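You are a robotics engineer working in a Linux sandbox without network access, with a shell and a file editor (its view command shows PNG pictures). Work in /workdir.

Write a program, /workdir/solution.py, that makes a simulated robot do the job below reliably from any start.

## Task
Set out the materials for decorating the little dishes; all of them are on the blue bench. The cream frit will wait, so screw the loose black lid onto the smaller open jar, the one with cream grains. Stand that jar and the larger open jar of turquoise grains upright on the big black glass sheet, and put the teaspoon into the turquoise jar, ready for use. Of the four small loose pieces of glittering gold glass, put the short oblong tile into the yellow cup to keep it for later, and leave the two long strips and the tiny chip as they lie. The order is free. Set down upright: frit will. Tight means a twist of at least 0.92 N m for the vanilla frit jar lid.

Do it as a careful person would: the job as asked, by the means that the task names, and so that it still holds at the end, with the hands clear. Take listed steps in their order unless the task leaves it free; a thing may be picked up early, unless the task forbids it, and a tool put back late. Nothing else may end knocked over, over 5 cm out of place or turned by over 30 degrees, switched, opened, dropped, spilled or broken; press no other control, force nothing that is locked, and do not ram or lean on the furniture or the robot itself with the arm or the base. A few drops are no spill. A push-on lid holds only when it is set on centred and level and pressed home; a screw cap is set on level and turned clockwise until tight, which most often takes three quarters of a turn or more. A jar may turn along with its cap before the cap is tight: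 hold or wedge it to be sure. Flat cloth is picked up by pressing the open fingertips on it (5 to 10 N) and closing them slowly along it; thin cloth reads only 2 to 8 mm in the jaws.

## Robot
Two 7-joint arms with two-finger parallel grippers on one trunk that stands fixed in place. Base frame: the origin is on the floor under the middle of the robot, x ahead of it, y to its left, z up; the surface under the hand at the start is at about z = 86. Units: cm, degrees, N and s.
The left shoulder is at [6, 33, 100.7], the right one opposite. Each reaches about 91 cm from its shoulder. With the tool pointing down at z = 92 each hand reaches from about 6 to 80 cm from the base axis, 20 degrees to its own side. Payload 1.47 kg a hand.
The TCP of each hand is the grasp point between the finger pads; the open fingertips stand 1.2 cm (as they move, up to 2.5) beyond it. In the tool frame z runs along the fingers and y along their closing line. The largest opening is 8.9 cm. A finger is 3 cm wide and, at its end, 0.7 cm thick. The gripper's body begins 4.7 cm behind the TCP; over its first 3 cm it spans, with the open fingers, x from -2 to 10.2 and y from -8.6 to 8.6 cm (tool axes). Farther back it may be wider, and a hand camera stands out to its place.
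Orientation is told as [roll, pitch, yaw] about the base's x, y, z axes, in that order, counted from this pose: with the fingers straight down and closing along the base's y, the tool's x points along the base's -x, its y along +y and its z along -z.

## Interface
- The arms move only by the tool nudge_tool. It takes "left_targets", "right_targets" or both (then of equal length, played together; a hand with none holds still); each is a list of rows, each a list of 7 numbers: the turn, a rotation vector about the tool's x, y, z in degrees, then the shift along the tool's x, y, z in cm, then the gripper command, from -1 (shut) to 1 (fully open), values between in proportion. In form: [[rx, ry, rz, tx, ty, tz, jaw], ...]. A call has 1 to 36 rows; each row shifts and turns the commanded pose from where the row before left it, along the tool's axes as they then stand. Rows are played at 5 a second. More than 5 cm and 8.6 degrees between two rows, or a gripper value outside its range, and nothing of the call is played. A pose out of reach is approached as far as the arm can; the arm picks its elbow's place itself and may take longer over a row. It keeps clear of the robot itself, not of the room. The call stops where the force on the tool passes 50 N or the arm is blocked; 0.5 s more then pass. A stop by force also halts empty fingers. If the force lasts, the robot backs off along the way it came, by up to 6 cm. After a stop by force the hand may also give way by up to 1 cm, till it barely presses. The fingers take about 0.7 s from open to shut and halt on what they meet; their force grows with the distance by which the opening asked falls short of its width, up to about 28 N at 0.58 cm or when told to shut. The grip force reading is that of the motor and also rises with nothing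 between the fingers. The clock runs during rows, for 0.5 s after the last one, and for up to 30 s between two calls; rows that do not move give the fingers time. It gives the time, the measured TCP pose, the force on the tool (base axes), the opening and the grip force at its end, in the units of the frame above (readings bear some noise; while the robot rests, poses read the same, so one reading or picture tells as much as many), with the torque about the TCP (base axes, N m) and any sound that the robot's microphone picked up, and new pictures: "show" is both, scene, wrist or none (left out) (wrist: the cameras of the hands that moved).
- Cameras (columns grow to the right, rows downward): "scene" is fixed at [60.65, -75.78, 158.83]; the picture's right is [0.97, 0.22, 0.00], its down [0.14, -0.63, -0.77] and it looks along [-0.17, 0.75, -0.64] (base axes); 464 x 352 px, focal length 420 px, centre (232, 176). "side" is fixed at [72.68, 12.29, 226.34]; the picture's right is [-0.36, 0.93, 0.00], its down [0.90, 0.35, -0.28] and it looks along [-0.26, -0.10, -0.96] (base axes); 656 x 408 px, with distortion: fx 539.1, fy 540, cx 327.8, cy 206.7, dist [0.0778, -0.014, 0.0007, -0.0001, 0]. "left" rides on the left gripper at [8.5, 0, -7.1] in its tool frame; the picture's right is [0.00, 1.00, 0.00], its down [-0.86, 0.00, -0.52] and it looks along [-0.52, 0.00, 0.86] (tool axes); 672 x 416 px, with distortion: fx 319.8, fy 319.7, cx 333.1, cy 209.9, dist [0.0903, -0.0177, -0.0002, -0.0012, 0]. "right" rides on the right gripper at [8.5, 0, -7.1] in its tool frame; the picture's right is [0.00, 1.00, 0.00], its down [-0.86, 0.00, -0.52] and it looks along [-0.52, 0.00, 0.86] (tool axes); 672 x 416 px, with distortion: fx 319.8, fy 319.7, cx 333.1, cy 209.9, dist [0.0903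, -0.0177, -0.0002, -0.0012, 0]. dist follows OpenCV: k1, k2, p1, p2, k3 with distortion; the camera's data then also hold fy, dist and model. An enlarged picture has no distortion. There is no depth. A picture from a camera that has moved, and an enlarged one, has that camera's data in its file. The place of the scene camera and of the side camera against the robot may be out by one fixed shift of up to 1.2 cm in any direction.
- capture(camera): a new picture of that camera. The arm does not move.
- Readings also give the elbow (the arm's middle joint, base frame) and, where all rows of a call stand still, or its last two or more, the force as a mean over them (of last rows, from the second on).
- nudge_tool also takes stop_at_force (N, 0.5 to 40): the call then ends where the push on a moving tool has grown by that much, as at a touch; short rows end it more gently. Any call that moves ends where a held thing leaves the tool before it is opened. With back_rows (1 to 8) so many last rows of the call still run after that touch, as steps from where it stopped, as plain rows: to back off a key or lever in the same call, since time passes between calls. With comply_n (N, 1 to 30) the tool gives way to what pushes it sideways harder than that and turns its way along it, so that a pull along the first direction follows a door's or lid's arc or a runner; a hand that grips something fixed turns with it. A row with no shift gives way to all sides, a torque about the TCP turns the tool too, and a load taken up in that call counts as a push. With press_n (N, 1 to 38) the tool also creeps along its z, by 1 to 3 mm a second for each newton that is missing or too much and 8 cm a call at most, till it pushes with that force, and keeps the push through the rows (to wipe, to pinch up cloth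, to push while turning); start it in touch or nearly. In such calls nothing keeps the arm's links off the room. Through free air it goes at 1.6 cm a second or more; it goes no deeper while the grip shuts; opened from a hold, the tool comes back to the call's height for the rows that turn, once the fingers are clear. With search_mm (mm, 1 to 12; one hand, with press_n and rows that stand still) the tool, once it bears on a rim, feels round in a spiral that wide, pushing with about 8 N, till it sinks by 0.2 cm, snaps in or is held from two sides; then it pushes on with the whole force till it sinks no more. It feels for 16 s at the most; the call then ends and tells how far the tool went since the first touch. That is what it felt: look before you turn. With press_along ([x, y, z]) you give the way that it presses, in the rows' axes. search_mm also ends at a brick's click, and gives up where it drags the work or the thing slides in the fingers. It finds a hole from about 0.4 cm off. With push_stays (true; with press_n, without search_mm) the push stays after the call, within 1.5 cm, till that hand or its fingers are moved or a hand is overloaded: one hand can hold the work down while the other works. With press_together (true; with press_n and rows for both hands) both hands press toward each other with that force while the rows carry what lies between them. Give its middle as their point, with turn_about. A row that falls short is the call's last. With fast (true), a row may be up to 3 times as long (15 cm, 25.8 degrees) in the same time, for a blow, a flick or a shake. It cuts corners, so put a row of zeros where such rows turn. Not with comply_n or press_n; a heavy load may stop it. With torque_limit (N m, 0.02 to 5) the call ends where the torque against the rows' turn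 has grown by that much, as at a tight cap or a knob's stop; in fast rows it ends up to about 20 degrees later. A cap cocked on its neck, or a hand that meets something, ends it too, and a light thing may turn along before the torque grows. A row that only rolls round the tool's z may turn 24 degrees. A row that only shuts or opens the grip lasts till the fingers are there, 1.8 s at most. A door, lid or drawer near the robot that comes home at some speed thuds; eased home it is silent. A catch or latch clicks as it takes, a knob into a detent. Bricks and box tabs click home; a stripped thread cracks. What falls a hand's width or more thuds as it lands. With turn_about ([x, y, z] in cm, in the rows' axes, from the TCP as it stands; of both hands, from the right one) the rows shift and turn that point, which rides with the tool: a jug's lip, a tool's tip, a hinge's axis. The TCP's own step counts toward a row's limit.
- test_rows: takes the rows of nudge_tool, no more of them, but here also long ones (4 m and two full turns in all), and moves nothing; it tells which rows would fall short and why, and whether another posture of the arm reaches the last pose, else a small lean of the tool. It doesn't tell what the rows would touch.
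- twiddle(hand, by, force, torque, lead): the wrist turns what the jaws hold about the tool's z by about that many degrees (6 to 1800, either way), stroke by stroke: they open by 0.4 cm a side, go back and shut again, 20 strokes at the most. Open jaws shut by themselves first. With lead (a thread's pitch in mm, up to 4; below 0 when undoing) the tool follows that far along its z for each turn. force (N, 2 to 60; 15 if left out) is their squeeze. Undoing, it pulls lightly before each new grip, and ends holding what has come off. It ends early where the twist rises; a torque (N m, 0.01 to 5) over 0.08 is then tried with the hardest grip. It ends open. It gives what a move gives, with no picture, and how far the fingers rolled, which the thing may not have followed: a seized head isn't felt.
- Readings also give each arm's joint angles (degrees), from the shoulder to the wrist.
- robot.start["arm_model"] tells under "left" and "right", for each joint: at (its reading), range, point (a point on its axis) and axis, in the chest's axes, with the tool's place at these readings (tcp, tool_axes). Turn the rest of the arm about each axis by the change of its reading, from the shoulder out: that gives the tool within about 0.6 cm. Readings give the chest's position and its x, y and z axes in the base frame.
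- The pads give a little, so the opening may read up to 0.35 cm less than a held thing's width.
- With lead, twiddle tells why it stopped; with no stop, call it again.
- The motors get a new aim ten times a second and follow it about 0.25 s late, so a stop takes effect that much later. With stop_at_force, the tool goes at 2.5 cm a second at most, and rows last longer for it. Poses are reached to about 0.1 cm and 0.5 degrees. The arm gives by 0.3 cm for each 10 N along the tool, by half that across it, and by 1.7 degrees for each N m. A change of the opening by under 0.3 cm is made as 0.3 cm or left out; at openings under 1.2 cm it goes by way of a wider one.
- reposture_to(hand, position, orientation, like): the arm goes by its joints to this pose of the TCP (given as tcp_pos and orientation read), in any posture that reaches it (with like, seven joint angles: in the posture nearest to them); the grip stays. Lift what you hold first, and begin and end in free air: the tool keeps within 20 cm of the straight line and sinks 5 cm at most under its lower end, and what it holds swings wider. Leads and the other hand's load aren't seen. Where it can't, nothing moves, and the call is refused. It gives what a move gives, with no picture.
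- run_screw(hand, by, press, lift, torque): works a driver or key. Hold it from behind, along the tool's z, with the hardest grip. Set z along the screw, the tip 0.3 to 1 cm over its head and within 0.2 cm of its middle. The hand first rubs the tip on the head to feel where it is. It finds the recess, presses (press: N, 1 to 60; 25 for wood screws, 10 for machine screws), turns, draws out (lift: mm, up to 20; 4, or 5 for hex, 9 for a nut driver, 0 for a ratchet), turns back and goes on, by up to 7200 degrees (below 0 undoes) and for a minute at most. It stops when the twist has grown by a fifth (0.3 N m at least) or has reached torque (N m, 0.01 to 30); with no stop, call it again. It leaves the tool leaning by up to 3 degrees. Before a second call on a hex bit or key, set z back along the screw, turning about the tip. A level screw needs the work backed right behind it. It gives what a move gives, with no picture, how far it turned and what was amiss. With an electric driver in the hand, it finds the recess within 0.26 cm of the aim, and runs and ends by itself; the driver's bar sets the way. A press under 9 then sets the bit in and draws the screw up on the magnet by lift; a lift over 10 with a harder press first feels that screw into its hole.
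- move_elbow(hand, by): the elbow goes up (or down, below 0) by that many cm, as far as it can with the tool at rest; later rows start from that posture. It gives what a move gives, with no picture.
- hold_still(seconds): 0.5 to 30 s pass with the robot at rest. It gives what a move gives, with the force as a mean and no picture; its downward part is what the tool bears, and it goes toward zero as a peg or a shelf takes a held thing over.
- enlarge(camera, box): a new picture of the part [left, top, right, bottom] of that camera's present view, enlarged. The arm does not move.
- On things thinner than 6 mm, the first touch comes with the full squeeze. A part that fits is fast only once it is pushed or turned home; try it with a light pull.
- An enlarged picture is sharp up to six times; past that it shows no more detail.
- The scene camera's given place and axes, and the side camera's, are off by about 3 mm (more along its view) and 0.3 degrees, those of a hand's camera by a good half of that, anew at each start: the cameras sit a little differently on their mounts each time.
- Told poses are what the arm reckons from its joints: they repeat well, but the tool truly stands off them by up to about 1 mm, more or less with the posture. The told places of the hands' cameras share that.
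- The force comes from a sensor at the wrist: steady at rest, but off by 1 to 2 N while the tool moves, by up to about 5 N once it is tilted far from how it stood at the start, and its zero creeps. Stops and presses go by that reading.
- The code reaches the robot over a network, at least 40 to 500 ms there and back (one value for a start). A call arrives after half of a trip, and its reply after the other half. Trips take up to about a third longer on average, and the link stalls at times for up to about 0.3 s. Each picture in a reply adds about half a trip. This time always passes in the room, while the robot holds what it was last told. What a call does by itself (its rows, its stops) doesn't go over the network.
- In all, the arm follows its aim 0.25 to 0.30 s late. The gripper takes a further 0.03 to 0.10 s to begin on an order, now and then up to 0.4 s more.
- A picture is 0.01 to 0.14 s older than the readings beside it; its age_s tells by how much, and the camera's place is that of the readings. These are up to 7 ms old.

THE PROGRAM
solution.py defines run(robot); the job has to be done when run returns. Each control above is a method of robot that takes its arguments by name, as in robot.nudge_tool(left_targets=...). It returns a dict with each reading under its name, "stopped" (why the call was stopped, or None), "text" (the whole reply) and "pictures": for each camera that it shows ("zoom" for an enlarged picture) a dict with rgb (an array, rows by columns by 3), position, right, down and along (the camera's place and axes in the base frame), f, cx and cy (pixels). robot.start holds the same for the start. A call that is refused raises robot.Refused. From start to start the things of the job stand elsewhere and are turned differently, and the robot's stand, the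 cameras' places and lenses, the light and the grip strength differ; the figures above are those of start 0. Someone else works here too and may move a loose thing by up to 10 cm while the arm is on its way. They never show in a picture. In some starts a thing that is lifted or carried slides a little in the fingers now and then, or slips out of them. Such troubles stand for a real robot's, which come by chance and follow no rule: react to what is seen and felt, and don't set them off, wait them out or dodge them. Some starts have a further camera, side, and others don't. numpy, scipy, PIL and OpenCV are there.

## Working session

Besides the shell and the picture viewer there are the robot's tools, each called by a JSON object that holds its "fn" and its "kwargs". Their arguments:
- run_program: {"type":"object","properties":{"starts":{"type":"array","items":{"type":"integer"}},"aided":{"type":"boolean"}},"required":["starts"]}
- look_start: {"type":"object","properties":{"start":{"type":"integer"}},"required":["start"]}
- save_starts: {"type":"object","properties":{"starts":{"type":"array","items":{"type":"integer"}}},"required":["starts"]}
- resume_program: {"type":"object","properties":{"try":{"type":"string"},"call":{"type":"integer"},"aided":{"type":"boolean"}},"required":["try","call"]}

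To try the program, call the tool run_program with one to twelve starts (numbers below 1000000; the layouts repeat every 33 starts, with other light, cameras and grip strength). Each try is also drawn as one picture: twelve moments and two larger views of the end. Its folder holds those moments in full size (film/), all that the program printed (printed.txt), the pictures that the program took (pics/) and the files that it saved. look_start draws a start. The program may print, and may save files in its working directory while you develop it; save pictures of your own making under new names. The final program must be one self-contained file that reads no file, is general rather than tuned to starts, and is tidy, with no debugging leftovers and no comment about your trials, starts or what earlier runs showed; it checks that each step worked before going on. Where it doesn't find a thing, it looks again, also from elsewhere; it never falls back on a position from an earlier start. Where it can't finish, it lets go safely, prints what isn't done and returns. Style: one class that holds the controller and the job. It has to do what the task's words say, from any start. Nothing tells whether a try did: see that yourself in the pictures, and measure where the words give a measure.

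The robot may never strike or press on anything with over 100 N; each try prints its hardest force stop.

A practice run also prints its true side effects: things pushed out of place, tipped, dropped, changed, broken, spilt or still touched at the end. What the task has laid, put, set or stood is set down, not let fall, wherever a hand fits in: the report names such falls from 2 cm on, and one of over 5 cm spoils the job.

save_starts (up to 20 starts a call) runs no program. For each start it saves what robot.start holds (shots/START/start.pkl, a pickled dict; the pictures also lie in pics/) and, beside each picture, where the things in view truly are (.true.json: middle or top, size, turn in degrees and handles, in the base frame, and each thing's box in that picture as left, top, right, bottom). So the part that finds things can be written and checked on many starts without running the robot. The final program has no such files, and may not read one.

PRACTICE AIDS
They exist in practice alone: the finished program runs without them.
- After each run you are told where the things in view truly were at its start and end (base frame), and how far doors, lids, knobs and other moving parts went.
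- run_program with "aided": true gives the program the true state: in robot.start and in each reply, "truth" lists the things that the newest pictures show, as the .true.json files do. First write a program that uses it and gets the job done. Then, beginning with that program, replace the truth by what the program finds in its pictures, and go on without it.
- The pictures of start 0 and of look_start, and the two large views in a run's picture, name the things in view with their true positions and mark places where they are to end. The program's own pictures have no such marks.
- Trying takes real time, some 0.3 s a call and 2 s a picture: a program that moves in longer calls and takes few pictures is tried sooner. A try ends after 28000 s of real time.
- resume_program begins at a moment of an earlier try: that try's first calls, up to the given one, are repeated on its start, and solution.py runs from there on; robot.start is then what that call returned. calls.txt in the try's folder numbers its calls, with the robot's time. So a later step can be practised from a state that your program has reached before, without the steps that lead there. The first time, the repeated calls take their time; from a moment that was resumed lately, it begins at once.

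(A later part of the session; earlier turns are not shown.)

View /workdir/runs/012_start7/film.png

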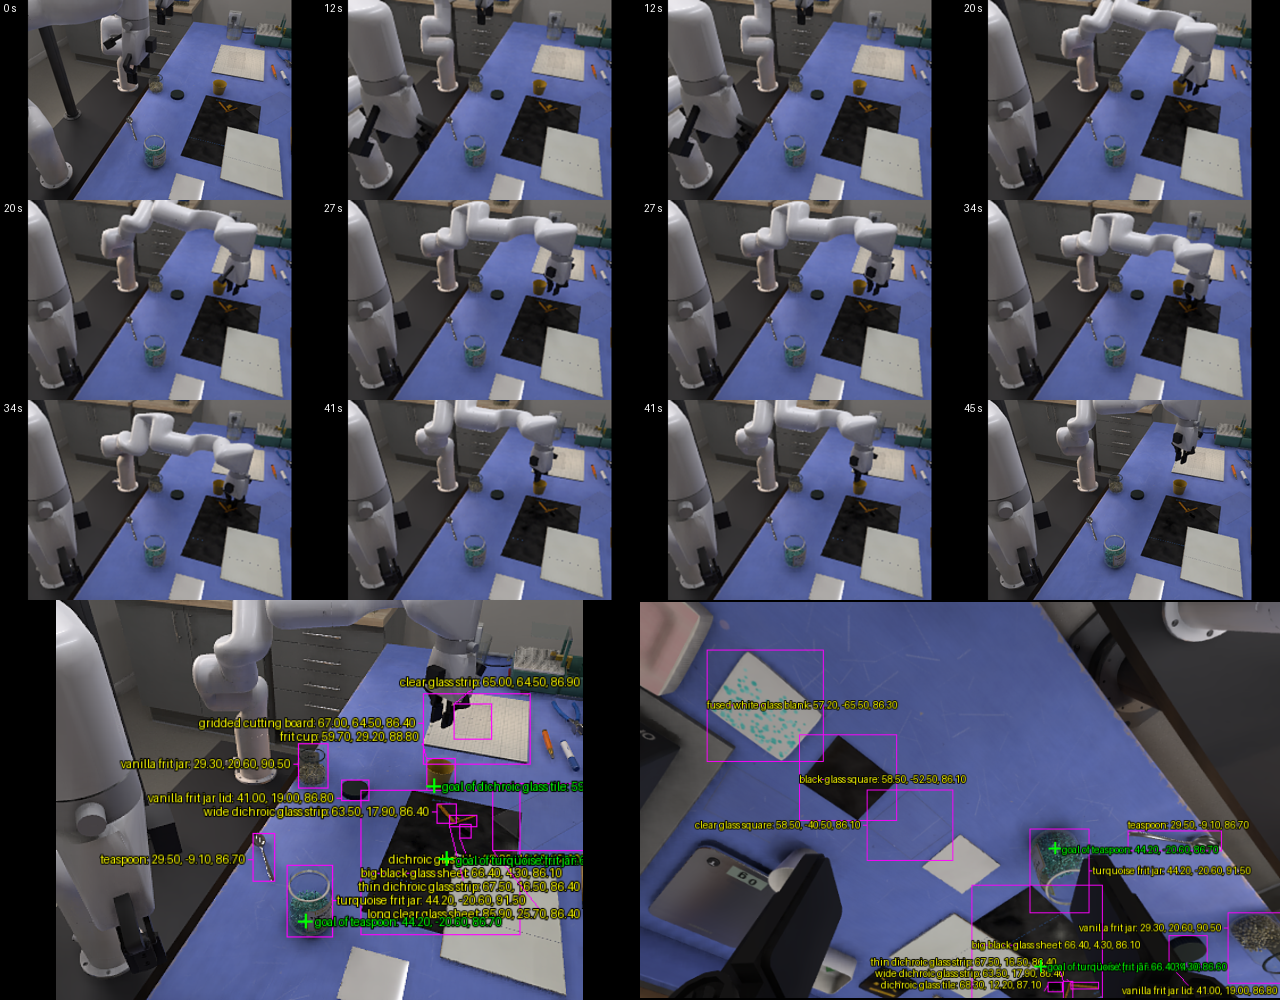

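```bash
cd /workdir; awk '/^71 /,/^84 /' runs/012_start1/log.txt | cut -c1-130; grep -n -B4 "FREE HANDS" runs/012_start1/log.txt | cut -c1-200 | tail -22; echo; grep -v "find .*None" runs/012_start26/log.txt | awk '/start_lid>take_round>set_jaws/,/twist_tight/' | cut -c1-190 | head -90
```

```text
71 183.0 locate>sight>fly l n16 p=[40.81,14.1,97.52] o=[0.1,0.0,-78.7] F=[0.2,-0.2,0.3] M=[0.04,0.05,0.0] w=8.51 g=0.1 q7=134 
72 take_round>locate>sight capture {'camera': 'left'} tile[38.4,39.7,86.5]/-127/0 cup[38.8,40.3,88.8]/88/0 van[35.0,3.8,90.5]/-54/
        find lid {'place': [41.04, 14.19], 'score': 0.83, 'grown': -0.02}
        find vanilla None
        find lid {'place': [41.04, 14.19], 'score': 0.83, 'grown': -0.02}
73 189.3 locate>sight>fly l n25 p=[40.99,14.28,97.55] o=[-0.3,-0.4,101.1] F=[0.2,-0.2,0.3] M=[0.02,0.04,0.0] w=8.51 g=0.0 q7=-39 
74 take_round>locate>sight capture {'camera': 'left'} tile[38.4,39.7,86.5]/-127/0 cup[38.8,40.3,88.8]/88/0 van[35.0,3.8,90.5]/-54/
        find lid {'place': [41.06, 14.07], 'score': 0.81, 'grown': -0.04}
        find vanilla None
        find lid {'place': [41.06, 14.07], 'score': 0.82, 'grown': -0.04}
75 192.1 start_lid>take_round l n8 p=[41.0,14.23,90.74] o=[-0.3,-0.1,101.1] F=[0.4,-0.4,0.4] M=[0.06,0.07,0.0] w=8.51 g=0.2 q7=-42
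76 194.3 start_lid>take_round l n7 p=[41.01,14.27,88.15] o=[-0.3,-0.2,101.1] F=[0.1,-0.4,0.5] M=[0.07,0.02,0.0] w=8.51 g=0.1 q7=-4
77 195.9 take_round>grasp>set_jaws l n2 p=[41.01,14.26,88.17] o=[-0.3,-0.1,101.1] F=[0.1,-0.4,0.5] M=[0.07,0.03,-0.01] w=6.7 g=27.
78 196.8 start_lid>take_round>grasp l n1 p=[41.01,14.26,88.17] o=[-0.3,-0.1,101.1] F=[0.1,-0.3,0.5] M=[0.04,0.02,0.0] w=6.7 g=28.0
79 198.4 start_lid l n4 p=[40.97,14.25,89.98] o=[-0.3,-0.1,101.1] F=[0.2,-0.2,0.2] M=[0.04,0.03,-0.01] w=6.7 g=27.7 q7=-42 
80 201.2 locate>sight>fly l n10 p=[33.48,8.74,98.61] o=[-0.4,-0.2,104.5] F=[0.4,-0.2,0.4] M=[0.04,0.07,0.0] w=6.7 g=27.3 q7=-23 
81 start_lid>locate>sight capture {'camera': 'left'} tile[38.4,39.7,86.5]/-127/0 cup[38.8,40.3,88.8]/88/0 van[35.0,3.8,90.5]/-54/0
        find vanilla {'place': [35.03, 3.97], 'score': 0.81, 'grown': 0.03}
        find vanilla {'place': [35.04, 3.97], 'score': 0.81, 'grown': 0.03}
82 207.4 locate>sight>fly l n25 p=[36.21,-0.8,98.53] o=[0.5,-0.1,-75.8] F=[0.1,0.0,0.2] M=[0.0,0.03,0.0] w=6.7 g=27.6 q7=153 
83 start_lid>locate>sight capture {'camera': 'left'} tile[38.4,39.7,86.5]/-127/0 cup[38.8,40.3,88.8]/88/0 van[35.0,3.8,90.5]/-54/0
        find vanilla {'place': [35.11, 3.81], 'score': 0.9, 'grown': 0.01}
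        find vanilla {'place': [35.1, 3.81], 'score': 0.9, 'grown': 0.01}
84 209.6 start_lid>seat_lid l n5 p=[34.93,3.84,98.62] o=[0.4,0.3,-75.4] F=[0.3,-0.2,0.4] M=[0.03,0.05,-0.01] w=6.7 g=27.9 q7=152 
66-33 90.7 stand_turquoise>carry>take_round r n7 p=[40.55,-19.23,97.63] o=[-0.1,0.1,-8.5] F=[0.1,0.1,0.3] M=[-0.02,0.01,0.01] w=8.4 g=0.1 q7=-140 
67-34 92.3 take_round>grasp>set_jaws r n2 p=[40.57,-19.15,97.71] o=[-0.1,0.0,-8.5] F=[-0.5,-0.2,3.0] M=[-0.03,0.0,0.02] w=6.47 g=27.9 q7=-140 
68-35 93.3 carry>take_round>grasp r n1 p=[40.57,-19.15,97.71] o=[-0.1,0.0,-8.5] F=[-0.5,-0.2,2.9] M=[-0.03,-0.01,0.01] w=6.47 g=28.1 q7=-140 
69-36 94.8 stand_turquoise>carry r n4 p=[40.56,-19.18,99.48] o=[0.0,0.0,-8.5] F=[-0.2,0.1,0.0] M=[-0.02,-0.02,0.01] w=4.07 g=2.7 q7=-140 STOP stopped in row 4 (right hand): the held thing left the too
70:FREE HANDS
--
319-260 464.2 park>to_viewpoint>fly l n15 p=[38.1,50.02,120.0] o=[-0.1,-0.1,-45.0] F=[0.1,-0.5,0.2] M=[0.08,0.03,-0.01] w=7.96 g=0.1 q7=111 
320-261 465.6 withdraw>release>set_jaws r n2 p=[35.75,3.37,91.44] o=[-0.2,83.4,-116.7] F=[-0.2,0.4,-0.3] M=[0.0,-0.03,-0.05] w=8.58 g=0.0 q7=-170 
321-262 466.8 tighten_lid>withdraw>set_jaws r n2 p=[35.75,3.37,91.44] o=[-0.2,83.4,-116.7] F=[-0.3,0.5,-0.5] M=[0.02,-0.05,-0.06] w=8.88 g=0.0 q7=-170 
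322-263 471.3 tighten_lid>withdraw r n15 p=[33.92,-0.39,117.1] o=[0.1,83.4,-116.5] F=[-0.3,0.6,-0.4] M=[0.02,-0.04,-0.07] w=8.88 g=0.1 q7=-120 
323:FREE HANDS
--
482-420 703.7 park>to_viewpoint>fly l n15 p=[37.97,50.0,119.95] o=[-0.1,0.2,-45.1] F=[0.2,-0.5,0.0] M=[0.07,0.03,0.0] w=7.88 g=0.1 q7=111 
483-421 705.0 withdraw>release>set_jaws r n2 p=[36.88,3.14,91.35] o=[2.0,83.6,-118.2] F=[0.3,0.3,-0.5] M=[0.02,-0.04,0.02] w=8.55 g=0.1 q7=-172 
484-422 706.2 tighten_lid>withdraw>set_jaws r n2 p=[36.87,3.14,91.35] o=[2.0,83.6,-118.2] F=[0.3,0.2,-0.6] M=[0.04,-0.05,0.04] w=8.84 g=0.1 q7=-172 
485-423 710.0 tighten_lid>withdraw r n15 p=[34.58,-0.62,117.12] o=[2.4,83.6,-117.9] F=[0.6,0.2,-0.6] M=[0.03,-0.04,0.06] w=8.84 g=0.1 q7=-130 
486:FREE HANDS

59 145.6 start_lid>take_round>set_jaws l n2 p=[37.86,49.93,120.04] o=[0.3,0.0,-45.0] F=[0.3,-0.2,-0.3] M=[0.04,0.05,0.0] w=8.56 g=0.0 q7=81 
60 149.3 locate>sight>fly l n16 p=[45.76,14.21,97.52] o=[0.5,-0.1,-45.5] F=[0.1,-0.3,-0.2] M=[0.05,0.02,0.01] w=8.56 g=0.2 q7=113 
61 take_round>locate>sight capture {'camera': 'left'} tile[45.9,36.1,86.5]/-128/0 cup[46.1,36.5,88.8]/-116/0 van[50.5,0.6,90.5]/44/0 tur[63.8,-14.4,91.8]/-69/0 spn[63.0,-12.5,95.4]/-71/72 li
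        find lid {'place': [46.09, 14.09], 'score': 0.88, 'grown': 0.04}
        find lid {'place': [46.1, 14.09], 'score': 0.87, 'grown': 0.04}
62 154.9 locate>sight>fly l n24 p=[46.08,14.12,97.51] o=[-0.1,0.2,144.8] F=[0.1,-0.3,-0.3] M=[0.05,0.02,0.0] w=8.56 g=0.0 q7=-42 
63 take_round>locate>sight capture {'camera': 'left'} tile[45.9,36.1,86.5]/-128/0 cup[46.1,36.5,88.8]/-116/0 van[50.5,0.6,90.5]/44/0 tur[63.8,-14.4,91.8]/-69/0 spn[63.0,-12.5,95.4]/-71/72 li
        find lid {'place': [46.11, 14.05], 'score': 0.91, 'grown': 0.02}
        find lid {'place': [46.11, 14.04], 'score': 0.92, 'grown': 0.02}
64 157.3 start_lid>take_round l n8 p=[46.0,14.14,90.72] o=[-0.1,0.2,144.9] F=[0.3,-0.2,-0.4] M=[0.03,0.05,0.0] w=8.56 g=0.1 q7=-44 
65 159.3 start_lid>take_round l n7 p=[46.08,14.13,88.15] o=[-0.1,0.2,144.9] F=[0.2,-0.2,-0.3] M=[0.04,0.02,0.0] w=8.56 g=0.1 q7=-45 
66 160.6 take_round>grasp>set_jaws l n2 p=[46.08,14.13,88.16] o=[-0.1,0.2,144.9] F=[0.3,-0.1,-0.3] M=[0.02,0.04,0.01] w=6.6 g=28.2 q7=-45 
67 161.4 start_lid>take_round>grasp l n1 p=[46.08,14.13,88.16] o=[-0.1,0.2,144.9] F=[0.1,-0.2,-0.3] M=[0.04,0.02,0.01] w=6.6 g=28.1 q7=-45 
68 162.8 start_lid l n4 p=[46.07,14.17,90.01] o=[-0.1,0.2,144.9] F=[-0.1,-0.4,-0.2] M=[0.06,-0.01,0.0] w=6.6 g=26.7 q7=-44 
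69 165.7 locate>sight>fly l n12 p=[48.47,5.32,98.66] o=[-0.3,-0.2,114.3] F=[0.3,-0.3,-0.4] M=[0.05,0.04,0.01] w=6.6 g=28.0 q7=-58 
70 start_lid>locate>sight capture {'camera': 'left'} tile[45.9,36.1,86.5]/-128/0 cup[46.1,36.5,88.8]/-116/0 van[50.5,0.6,90.5]/44/0 tur[63.8,-14.4,91.8]/-69/0 spn[63.0,-12.5,95.4]/-71/72 lid
        find vanilla {'place': [50.62, 0.69], 'score': 0.68, 'grown': 0.05}
        find vanilla {'place': [50.62, 0.7], 'score': 0.7, 'grown': 0.05}
71 171.5 locate>sight>fly l n25 p=[52.54,-3.8,98.62] o=[0.3,0.1,-66.2] F=[0.0,-0.3,-0.2] M=[0.05,0.01,0.0] w=6.6 g=27.5 q7=120 
72 start_lid>locate>sight capture {'camera': 'left'} tile[45.9,36.1,86.5]/-128/0 cup[46.1,36.5,88.8]/-116/0 van[50.5,0.6,90.5]/44/0 tur[63.8,-14.4,91.8]/-69/0 spn[63.0,-12.5,95.4]/-72/72 lid
        find vanilla {'place': [50.57, 0.62], 'score': 0.87, 'grown': 0.08}
        find vanilla {'place': [50.57, 0.62], 'score': 0.86, 'grown': 0.08}
73 173.2 start_lid>seat_lid l n5 p=[50.48,0.66,98.61] o=[0.3,0.1,-66.2] F=[0.6,-0.3,-0.4] M=[0.07,0.08,0.0] w=6.6 g=27.5 q7=113 
74 174.6 start_lid>seat_lid l n4 p=[50.49,0.69,97.45] o=[0.3,0.1,-66.2] F=[0.4,-0.2,-0.5] M=[0.04,0.06,0.01] w=6.6 g=27.4 q7=112 
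75 175.6 start_lid>seat_lid>settle l n2 p=[50.66,0.62,97.46] o=[0.3,0.1,-66.2] F=[0.3,-0.5,-0.6] M=[0.07,0.05,0.01] w=6.6 g=28.1 q7=113 
76 176.9 start_lid>seat_lid>touch_down l n15 p=[50.68,0.63,97.21] o=[0.3,0.1,-66.2] F=[0.4,-0.4,0.0] M=[0.06,0.04,0.01] w=6.6 g=27.9 q7=112 STOP stopped in row 4 (left hand): the force on th
77 178.1 start_lid>seat_lid l n3 p=[50.68,0.63,97.2] o=[0.2,0.1,-66.2] F=[0.4,-0.3,2.1] M=[0.02,0.1,0.01] w=6.6 g=27.6 q7=112 
78 179.2 start_lid>seat_lid l n3 p=[50.65,0.66,97.61] o=[0.1,0.1,-65.9] F=[0.2,-0.3,-0.6] M=[0.06,0.03,0.0] w=6.6 g=27.8 q7=113 
79 180.2 start_lid>seat_lid l n2 p=[50.6,0.56,97.61] o=[0.1,0.1,-65.9] F=[0.2,-0.3,-0.6] M=[0.05,0.03,0.0] w=6.6 g=28.2 q7=113 
80 181.2 start_lid>seat_lid>settle l n2 p=[50.48,0.51,97.58] o=[0.1,0.1,-65.9] F=[0.1,-0.5,-0.6] M=[0.08,0.02,0.0] w=6.6 g=27.9 q7=113 
81 182.8 start_lid>seat_lid>touch_down l n15 p=[50.5,0.53,97.14] o=[0.2,0.1,-65.9] F=[0.3,-0.7,0.4] M=[0.1,0.05,0.0] w=6.6 g=27.6 q7=113 STOP stopped in row 6 (left hand): the force on the t
82 184.0 start_lid>seat_lid l n3 p=[50.53,0.56,96.92] o=[-0.2,-0.2,-65.9] F=[0.2,-0.1,-0.4] M=[0.07,0.01,0.0] w=6.6 g=27.8 q7=113 
83 185.2 start_lid>seat_lid l n3 p=[50.48,0.56,97.57] o=[-0.2,-0.2,-65.9] F=[0.3,-0.3,-0.5] M=[0.05,0.05,0.0] w=6.6 g=27.8 q7=113 
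84 186.2 start_lid>seat_lid l n2 p=[50.57,0.52,97.59] o=[-0.2,-0.2,-65.9] F=[0.3,-0.3,-0.5] M=[0.04,0.04,0.0] w=6.6 g=27.7 q7=113 
85 187.8 start_lid>seat_lid>touch_down l n15 p=[50.59,0.53,97.17] o=[-0.2,-0.1,-65.9] F=[0.2,-0.3,0.3] M=[0.08,0.03,0.0] w=6.6 g=27.8 q7=113 STOP stopped in row 5 (left hand): the force on t
86 188.9 start_lid>seat_lid l n3 p=[50.59,0.54,97.16] o=[-0.1,-0.1,-65.9] F=[0.3,-0.5,2.3] M=[0.13,0.04,0.0] w=6.6 g=27.4 q7=113 
87 190.1 start_lid>seat_lid l n3 p=[50.58,0.56,97.62] o=[-0.2,-0.2,-65.9] F=[0.1,-0.3,-0.6] M=[0.05,0.02,0.0] w=6.6 g=27.9 q7=113 
88 191.1 start_lid>seat_lid l n2 p=[50.58,0.56,97.63] o=[-0.2,-0.2,-65.9] F=[0.2,-0.4,-0.5] M=[0.06,0.03,0.0] w=6.6 g=27.9 q7=113 
89 192.1 start_lid>seat_lid>settle l n2 p=[50.61,0.65,97.62] o=[-0.2,-0.2,-65.9] F=[0.1,-0.3,-0.5] M=[0.05,0.02,0.0] w=6.6 g=27.6 q7=113 
90 194.8 start_lid>seat_lid>touch_down l n15 p=[50.63,0.57,96.21] o=[-0.2,-0.2,-65.9] F=[0.7,-0.7,0.2] M=[0.1,0.06,0.0] w=6.6 g=28.3 q7=113 STOP stopped in row 11 (left hand): the force on t
91 205.3 start_lid l n36 p=[50.74,0.64,96.06] o=[-0.4,-0.1,31.6] F=[0.9,-0.5,0.8] M=[0.03,-0.02,0.0] w=6.6 g=28.0 q7=-130 STOP stopped in row 36 (left hand): the torque grew by the amount as
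92 206.3 start_lid>release>set_jaws l n2 p=[50.71,0.63,96.01] o=[0.1,0.1,31.6] F=[-0.1,-0.4,-0.3] M=[0.07,-0.01,0.0] w=7.8 g=0.0 q7=-130 
93 207.8 locate>sight>fly l n5 p=[50.61,0.67,105.44] o=[0.1,0.1,31.6] F=[-0.1,-0.4,-0.3] M=[0.06,-0.03,0.0] w=7.8 g=0.1 q7=-128 
94 tighten_lid>locate>sight capture {'camera': 'left'} tile[45.9,36.1,86.5]/-128/0 cup[46.1,36.5,88.8]/-116/0 van[50.8,0.6,90.5]/-54/0 tur[63.8,-14.4,91.8]/-69/0 spn[63.0,-12.5,95.4]/-71/72 
        find closed {'place': [50.82, 0.65], 'score': 0.79, 'grown': 0.08}
        find closed {'place': [50.82, 0.65], 'score': 0.79, 'grown': 0.08}
95 215.8 park>to_viewpoint>fly l n36 p=[38.57,47.36,119.15] o=[0.1,-0.1,-59.7] F=[0.1,-0.3,-0.3] M=[0.06,0.0,0.0] w=7.8 g=0.1 q7=60 
96 216.9 park>to_viewpoint>fly l n3 p=[37.86,49.96,119.91] o=[0.1,-0.1,-44.6] F=[0.1,-0.5,-0.4] M=[0.08,0.02,0.0] w=7.8 g=0.1 q7=70 
97 218.7 tighten_lid>set_jaws r n2 p=[37.91,-50.04,119.76] o=[0.2,-0.2,44.8] F=[0.1,0.1,0.0] M=[-0.01,0.02,0.0] w=8.88 g=0.0 q7=124 
98 224.1 tighten_lid>reposture r n0 p=[49.94,-4.23,117.01] o=[-1.3,85.0,-101.3] F=[1.0,-0.8,0.5] M=[0.05,-0.04,0.27] w=8.88 g=0.0 q7=-116 
99 227.5 tighten_lid r n14 p=[49.99,-4.27,94.44] o=[0.4,85.1,-99.6] F=[0.9,-0.8,0.4] M=[0.06,-0.04,0.26] w=8.88 g=0.0 q7=-148 
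100 231.7 tighten_lid r n18 p=[50.88,0.64,91.41] o=[0.4,85.1,-99.6] F=[0.9,-0.8,0.2] M=[0.09,-0.05,0.25] w=8.88 g=0.1 q7=-152 
101 233.0 tighten_lid>set_jaws r n2 p=[50.85,0.68,91.41] o=[1.4,85.0,-98.6] F=[0.9,-0.9,0.2] M=[0.08,-0.07,0.26] w=7.12 g=28.1 q7=-152 
102 233.8 tighten_lid r n1 p=[50.85,0.68,91.41] o=[1.4,85.0,-98.6] F=[1.0,-1.1,0.1] M=[0.11,-0.07,0.28] w=7.12 g=28.2 q7=-152 
103 234.8 tighten_lid>set_jaws l n2 p=[37.86,49.94,119.9] o=[0.1,0.0,-44.7] F=[0.5,-0.4,-0.5] M=[0.06,0.06,0.0] w=7.8 g=0.0 q7=70 
104 238.7 tighten_lid>fly l n17 p=[50.79,0.61,105.26] o=[-0.2,0.2,-74.9] F=[0.2,-0.3,0.0] M=[0.05,0.04,0.0] w=7.8 g=0.0 q7=103 
105 tighten_lid capture {'camera': 'left'} tile[45.9,36.1,86.5]/-128/0 cup[46.1,36.5,88.8]/-116/0 van[50.8,0.6,90.5]/-55/0 tur[63.8,-14.4,91.8]/-69/0 spn[63.0,-12.5,95.4]/-71/72 lid[50.8,0.6
106 241.2 tighten_lid l n9 p=[50.95,0.74,98.17] o=[-0.2,0.2,-74.9] F=[0.2,-0.3,-0.2] M=[0.05,0.02,0.0] w=7.8 g=0.0 q7=100 
107 243.2 tighten_lid l n7 p=[50.92,0.66,95.56] o=[-0.2,0.2,-74.8] F=[0.2,-0.4,-0.2] M=[0.06,0.02,0.0] w=7.8 g=0.0 q7=100 
108 244.5 tighten_lid>twist_tight>set_jaws l n2 p=[50.9,0.68,95.61] o=[-0.2,-0.1,-74.9] F=[-1.9,-2.1,-0.1] M=[0.13,0.13,0.0] w=6.56 g=27.6 q7=100 
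```

```bash
cd /workdir && ls && cat src/a_head.py
```

```text
dev
pics
runs
shots
solution.py
src
start0
"""Set out the frit jars, the teaspoon and the gold tile for decorating the dishes."""
import functools
import itertools

import cv2
import numpy as np
from scipy.ndimage import gaussian_filter1d
from scipy.optimize import minimize
from scipy.spatial.transform import Rotation

UP = np.array([0.0, 0.0, 1.0])
FINGERS_DOWN = np.diag([-1.0, 1.0, -1.0])
SIDE = {"left": 1, "right": -1}
SHOULDER = np.array([6.0, 33.0, 100.7])
OPEN = 8.87
WRIST_RANGE = 160.0
BENCH = 86.0
GLASS = 0.3
WORK_AREA = (22.0, 82.0, -72.0, 76.0)
TIGHT, AIMED_TWIST = 0.92, 1.15

# Stances of the left hand (x, y, z, heading), mirrored for the right; the last one is out of the other's way.
VIEWPOINTS = [(35, 12, 127, 180), (45, 18, 122, -90), (58, 14, 113, 0), (38, 50, 120, 135)]
HOLDING_POSTURE = [46, 13, -30, 141, 104, 81, -151]
HOLDING_LEAN, HOLDING_HEIGHT = 85.0, 5.4

# Sizes in cm. "circle" is the radius and height of the edge or collar ring that marks the thing,
# "grip" the height of the TCP over its foot and the width that the fingers meet there.
ROUND = {
    "cup": dict(radius=3.4, height=5.5, circle=(3.33, 5.5)),
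    "lid": dict(radius=3.35, height=1.6, circle=(3.28, 1.6), grip=(2.2, 6.7)),
    "turquoise": dict(radius=4.0, height=11.0, circle=(3.41, 9.25), ring=1, grip=(11.4, 6.6)),
    "vanilla": dict(radius=3.7, height=9.0, circle=(3.12, 7.2), ring=-1),
    "closed": dict(radius=3.7, height=9.4, circle=(3.28, 9.4), grip=(9.7, 6.7)),
}
THREAD_PITCH = 0.4
TILE_LENGTH, TILE_WIDTH = 2.8, 1.8
SPOON_LENGTH = 14.0
SPOON_OUTLINE = ([-7.0, -6.7, -5.5, -3.0, 0.0, 2.0, 2.5, 3.3, 4.5, 5.8, 6.6, 7.0],
                 [0.1, 0.42, 0.46, 0.36, 0.22, 0.22, 0.7, 1.25, 1.45, 1.2, 0.7, 0.2])


def unit(heading):
    """Level unit vector toward a heading in degrees."""
    return np.array([np.cos(np.radians(heading)), np.sin(np.radians(heading)), 0.0])


def at(place, z):
    return np.array([place[0], place[1], z], float)


def apart(a, b):
    """Level distance between two places."""
    return float(np.hypot(a[0] - b[0], a[1] - b[1]))


def wrap(angle):
    return (angle + 180.0) % 360.0 - 180.0


def aim(heading, lean=0.0):
    """Tool axes with the camera toward heading and the fingers leaning to the camera's side."""
    return Rotation.from_euler("yz", [lean, heading + 180.0], degrees=True).as_matrix() @ FINGERS_DOWN


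def outward(hand, place):
    """The heading from a hand's shoulder to a place: the middle of the wrist's range there."""
    return np.degrees(np.arctan2(place[1] - SHOULDER[1] * SIDE[hand], place[0] - SHOULDER[0]))


def stance(hand, position, heading, lean=0.0):
    """A pose as x, y, z, heading and lean, the heading counted so that the wrist can turn from one to another."""
    middle = outward(hand, position)
    return np.array([*position, middle + wrap(heading - middle), lean], float)


def in_reach(hand, pose):
    """The stance itself or, where an upright hand cannot get to it, the nearest one toward the shoulder."""
    shoulder = SHOULDER * [1, SIDE[hand], 1]
    reach = np.sqrt(63.8 ** 2 - (pose[2] + 24.7 - shoulder[2]) ** 2) + 7.6
    return pose - np.array([*unit(outward(hand, pose)) * max(apart(pose, shoulder) - reach, 0), 0, 0])


def between(start, end, step, turn=7.5):
    """Stances from after start up to end, at most step cm and turn degrees apart."""
    change = abs(end - start)
    count = int(np.ceil(max(np.linalg.norm(change[:3]) / step, change[3:].sum() / turn, 1)))
    return list(np.linspace(start, end, count + 1)[1:])


def raised(pose, by):
    return pose + np.array([0, 0, by, 0, 0])


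def tip_reach(width):
    """How far the fingertips stand beyond the TCP at an opening."""
    return float(np.interp(width, [0, 2.5, 3.5, 5, 6.7, 7.4, OPEN], [2.45, 2.47, 2.42, 2.27, 1.91, 1.7, 1.18]))


def hand_boxes(width):
    """The hand as boxes (x0, x1, y0, y1, z0, z1) in the tool frame: the fingers first, then the rest."""
    half, tip = width / 2, tip_reach(width)
    finger = [(-1.5, 1.5, half, half + 0.75, tip - 2.0, tip),
              (-1.5, 1.5, half, half + 1.5, tip - 5.0, tip - 2.0),
              (-1.0, 1.0, half, half / 2 + 6.4, -7.7, tip - 5.0)]
    mirrored = [(a, b, -d, -c, e, f) for a, b, c, d, e, f in finger]
    return finger + mirrored + [(-2.2, 2.2, -5.2, 5.2, -8.0, -4.7), (-3.8, 3.8, -5.2, 5.2, -15.0, -8.0),
                                (7.0, 10.7, -1.4, 1.4, -9.3, -5.6), (3.8, 7.0, -0.6, 0.6, -12.0, -8.0),
                                (-5.5, -3.8, -2.0, 2.0, -12.0, -8.0), (-4.3, 4.3, -4.3, 4.3, -29.0, -15.0)]


def box_points(box, spacing=1.6):
    axes = [np.linspace(lo, hi, int(np.ceil((hi - lo) / spacing)) + 1) for lo, hi in zip(box[::2], box[1::2])]
    return np.array(list(itertools.product(*axes)))


@functools.lru_cache
def hand_points(width):
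    return np.vstack([box_points(box) for box in hand_boxes(width)])


def project(view, points):
    """Pixel columns and rows of points in the base frame; far outside the picture where there are none."""
    rel = np.asarray(points, np.float32) - np.float32(view["position"])
    depth = rel @ np.float32(view["along"])
    scale = 1 / np.maximum(depth, 0.5)
    x, y = rel @ np.float32(view["right"]) * scale, rel @ np.float32(view["down"]) * scale
    unseen = (depth < 0.5) | (x * x + y * y > 3.0)
    k1, k2, p1, p2, k3 = (float(k) for k in view.get("dist", np.zeros(5)))
    r2 = np.minimum(x * x + y * y, 3.0)
    gain = 1 + r2 * (k1 + r2 * (k2 + r2 * k3))
    u = view["cx"] + view["f"] * (x * gain + 2 * p1 * x * y + p2 * (r2 + 2 * x * x))
    v = view["cy"] + view.get("fy", view["f"]) * (y * gain + 2 * p2 * x * y + p1 * (r2 + 2 * y * y))
    return np.where(unseen, -99, u).astype(np.float32), np.where(unseen, -99, v).astype(np.float32)


def sample(view, image, points):
    """Values of an image of this view at a two-dimensional array of points; zero outside it."""
    return cv2.remap(np.asarray(image, np.float32), *project(view, points), cv2.INTER_LINEAR)


def level_grid(area, step, z):
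    """Points of a level plane, rows along x and columns along y."""
    xs, ys = np.meshgrid(np.arange(area[0], area[1], step), np.arange(area[2], area[3], step), indexing="ij")
    return np.dstack([xs, ys, np.full_like(xs, z)]).astype(np.float32)


def around(place, reach):
    return (place[0] - reach, place[0] + reach, place[1] - reach, place[1] + reach)


def offsets(reach, step):
    """The x and y of a square kernel's cells."""
    line = np.arange(-round(reach / step), round(reach / step) + 1) * step
    return np.meshgrid(line, line, indexing="ij")


def mean_under(image, kernel):
    kernel = np.asarray(kernel, np.float32)
    return cv2.filter2D(image, -1, kernel / kernel.sum(), borderType=cv2.BORDER_CONSTANT)


def ramp(value, low, high):
    return np.clip((value - low) / (high - low), 0.0, 1.0)
```

```bash
cd /workdir && cat src/b_motion.py
```

```text
class FritSetter:
    """Drives both arms, finds the things with the hand cameras and does the job step by step.

    A step that goes wrong raises RuntimeError; the hands are then freed and the step is tried again.
    """

    def __init__(self, robot):
        self.robot = robot
        self.reading = robot.start
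        self.aimed = {hand: self.pose(hand) for hand in SIDE}
        self.opening = dict.fromkeys(SIDE, OPEN)
        self.held = dict.fromkeys(SIDE)
        self.usual_posture = list(robot.start["right_joint angles"])
        self.bench_colour = {}
        self.camera_error = {}
        self.things = {}
        self.sheet = None
        self.loose = {"tile", "cup", "turquoise", "spoon", "lid", "vanilla"}
        self.done = set()

    # ---------------------------------------------------------------- moving

    def pose(self, hand):
        turn = Rotation.from_euler("xyz", self.reading[hand + "_orientation"], degrees=True)
        return np.array(self.reading[hand + "_tcp_pos"], float), turn.as_matrix() @ FINGERS_DOWN

    def width(self, hand):
        return self.reading[hand + "_gripper_width"]

    def wrench(self, hand):
        return np.array([self.reading[hand + "_wrist_force"], self.reading[hand + "_moment"]], float)

    def now(self, hand):
        """The stance that the hand was last sent to."""
        position, axes = self.aimed[hand]
        heading = np.degrees(np.arctan2(axes[1, 1], axes[0, 1])) + 90
        wrist = outward(hand, position) + SIDE[hand] * self.reading[hand + "_joint angles"][6]
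        lean = np.degrees(np.arctan2(axes[:, 2] @ unit(heading), -axes[2, 2]))
        return np.array([*position, wrist + wrap(heading - wrist), lean])

    def play(self, hand, stances, **stops):
        """Go through the stances, one a row. Gives True if a touch or the twist stopped the hand."""
        for first in range(0, len(stances), 36):
            rows = []
            for pose in stances[first:first + 36]:
                position, axes = self.aimed[hand]
                self.aimed[hand] = (pose[:3], aim(*pose[3:]))
                turn = Rotation.from_matrix(axes.T @ self.aimed[hand][1]).as_rotvec(degrees=True)
                row = [*turn, *(axes.T @ (pose[:3] - position)), 2 * self.opening[hand] / OPEN - 1]
                rows.append([round(float(value), 5) for value in row])
            self.reading = self.robot.nudge_tool(**{hand + "_targets": rows}, **stops)
            if self.reading["stopped"]:
                self.aimed[hand] = self.pose(hand)
            self.check_hold(hand)
            if self.reading["stopped"]:
                return True
        return False

    def move(self, hand, *corners, step=3.5, **stops):
        """Go straight from corner to corner, with a short rest at each; nothing may stop the hand."""
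        corners = [self.now(hand), *corners]
        stances = [pose for start, end in zip(corners, corners[1:]) if abs(end - start).max() > 0.01
                   for pose in between(start, end, step) + [end]]
        if self.play(hand, stances, **stops):
            raise RuntimeError(f"the {hand} hand was stopped: {self.reading['stopped']}")
        position, axes = self.pose(hand)
        turn = Rotation.from_matrix(axes.T @ self.aimed[hand][1]).magnitude()
        if np.linalg.norm(position - corners[-1][:3]) > 0.6 or np.degrees(turn) > 3:
            self.aimed[hand] = (position, axes)
            raise RuntimeError(f"the {hand} hand fell short of its aim")

    def rest(self, hand, rows=2):
        self.play(hand, [self.now(hand)] * rows)

    def set_jaws(self, hand, opening):
        if opening != self.opening[hand]:
            self.opening[hand] = opening
            self.rest(hand)

    def touch_down(self, hand, depth, force=3.0, step=0.15):
        """Sink until something is met, and give the height of the TCP there; None if nothing is."""
        start = self.now(hand)
        met = self.play(hand, between(start, raised(start, -depth), step), stop_at_force=force)
        return self.pose(hand)[0][2] if met else None

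    def reposture(self, hand, pose, like):
        angles = Rotation.from_matrix(aim(*pose[3:]) @ FINGERS_DOWN).as_euler("xyz", degrees=True)
        self.reading = self.robot.reposture_to(hand=hand, position=pose[:3].tolist(), orientation=angles.tolist(), like=like)
        self.aimed[hand] = self.pose(hand)

    def obstacles(self, ignored):
        """Upright cylinders (x, y, radius, top) around the things that have been seen."""
        cylinders = []
        for name, thing in self.things.items():
            if name in ignored:
                continue
            if name == "spoon":
                cylinders += [(*(thing["place"] + along * unit(thing["heading"])[:2]), 1.6, BENCH + 1.4)
                              for along in np.linspace(-5.6, 5.6, 6)]
            elif name == "turquoise" and "spoon" not in self.loose:
                cylinders.append((*thing["place"], 5.0, BENCH + 16.5))
            elif name in ROUND:
                cylinders.append((*thing["place"], ROUND[name]["radius"], BENCH + GLASS + ROUND[name]["height"]))
        return cylinders

    def room(self, hand, stances, opening=None, ignored=()):
        """The least gap that the hand and its load leave to the things at these stances."""
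        points = hand_points(round(self.width(hand) if opening is None else opening, 1))
        if self.held[hand]:
            points = np.vstack([points, self.held[hand]["points"]])
            ignored = (*ignored, self.held[hand]["name"])
        points = np.vstack([pose[:3] + points @ aim(*pose[3:]).T for pose in stances])
        return min((np.maximum(np.hypot(points[:, 0] - x, points[:, 1] - y) - radius, points[:, 2] - top).min()
                    for x, y, radius, top in self.obstacles(ignored)), default=99.0)

    def roomiest(self, hand, choices, opening=None, ignored=(), liked=None):
        """Of several lists of stances, the one that leaves room and whose heading is nearest to the liked one."""
        liked = self.now(hand)[3] if liked is None else liked
        rooms = [self.room(hand, stances, opening, ignored) for stances in choices]
        merits = [min(room, 2.0) - 0.002 * abs(stances[0][3] - liked) for room, stances in zip(rooms, choices)]
        if not choices or rooms[np.argmax(merits)] < 0.2:
            raise RuntimeError(f"there is no room for the {hand} hand")
        return choices[np.argmax(merits)]

    def fly(self, hand, end, swerves=(0,), **pace):
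        """Rise as far as needed to pass the things, cross over to a stance and sink to it."""
        start = self.now(hand)
        lowest = max(min(start[2], end[2]), 0 if self.held[hand] or apart(start, end) < 6 else BENCH + 16)
        aside = np.array([start[1] - end[1], end[0] - start[0], 0, 0, 0]) / max(apart(start, end), 1)
        for level, swerve, share in itertools.product(lowest + np.arange(0, 24, 1.5), swerves, (0.5, 0.25, 0.75)):
            first, last = (in_reach(hand, raised(pose, level - pose[2])) if level > pose[2] else pose for pose in (start, end))
            corners = [first, first + share * (last - first) + swerve * aside, last] if swerve else [first, last]
            if (not swerve and share != 0.5) or (swerve and not 32 < corners[1][0] < 64):
                continue
            way = [pose for a, b in zip(corners, corners[1:]) for pose in between(a, b, 2.0, 15)]
            if self.room(hand, way) > min(1.2, self.room(hand, [first, last]) - 0.1) > 0.3:
                return self.move(hand, *corners, end, **pace)
        raise RuntimeError(f"there is no clear way for the {hand} hand")

    def to_viewpoint(self, hand, viewpoint):
        x, y, z, heading = viewpoint
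        self.fly(hand, stance(hand, (x, y * SIDE[hand], z), heading * SIDE[hand]))

    def park(self, hand):
        self.to_viewpoint(hand, VIEWPOINTS[-1])

    # ---------------------------------------------------------------- holding

    def grasp(self, hand, name, width, points):
        """Shut the fingers on a thing; points outline it in the tool frame."""
        self.set_jaws(hand, 0.0)
        self.rest(hand, 1)
        if abs(self.width(hand) - width) > 0.45:
            self.set_jaws(hand, min(max(self.width(hand), width) + 1.0, OPEN))
            raise RuntimeError(f"the fingers missed the {name}")
        self.held[hand] = dict(name=name, width=self.width(hand), points=np.array(points), home=self.now(hand))

    def check_hold(self, hand):
        held = self.held[hand]
        if held and self.width(hand) < held["width"] - 0.4:
            self.held[hand] = None
            position, axes = self.pose(hand)
            if held["name"] in self.things:
                self.things[held["name"]]["place"] = (position + axes @ held["points"].mean(axis=0))[:2]
            raise RuntimeError(f"the {held['name']} slipped out of the fingers")

    def release(self, hand, play=1.2):
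        self.held[hand] = None
        self.set_jaws(hand, min(self.width(hand) + play, OPEN))

    def put_back(self, hand):
        """Set what the hand holds down where it was taken from."""
        home = self.held[hand]["home"]
        self.fly(hand, raised(home, 1.8), step=1.5)
        self.touch_down(hand, 2.5)
        self.release(hand, 0.6)

    def free_hands(self):
        """After a setback: set down what is held and draw both hands up clear of everything."""
        for hand in SIDE:
            for action in (self.put_back, self.withdraw):
                try:
                    if action == self.withdraw or self.held[hand]:
                        action(hand)
                except (RuntimeError, self.robot.Refused) as trouble:
                    print(f"While freeing the {hand} hand: {trouble}")
                    self.aimed[hand] = self.pose(hand)

    def withdraw(self, hand):
        """Let go, lift the hand clear and bring it back to pointing down."""
        if self.held[hand]:
            self.touch_down(hand, self.now(hand)[2] - BENCH, step=0.3)
        if self.opening[hand] == 0:
            self.release(hand)
        start = self.now(hand)
        if start[4] > 70:
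            self.set_jaws(hand, OPEN)
            back = start - np.array([*5 * unit(start[3]), 0, 0]) * (start[2] < BENCH + 12)
            self.move(hand, back, raised(back, BENCH + 31 - back[2]), step=2.5)
            self.reposture(hand, stance(hand, (36, -24, BENCH + 34), 130), self.usual_posture)
        elif start[2] < BENCH + 21:
            self.move(hand, raised(start, 2.0), in_reach(hand, raised(start, max(BENCH + 21 - start[2], 2.0))), step=2.5)
```

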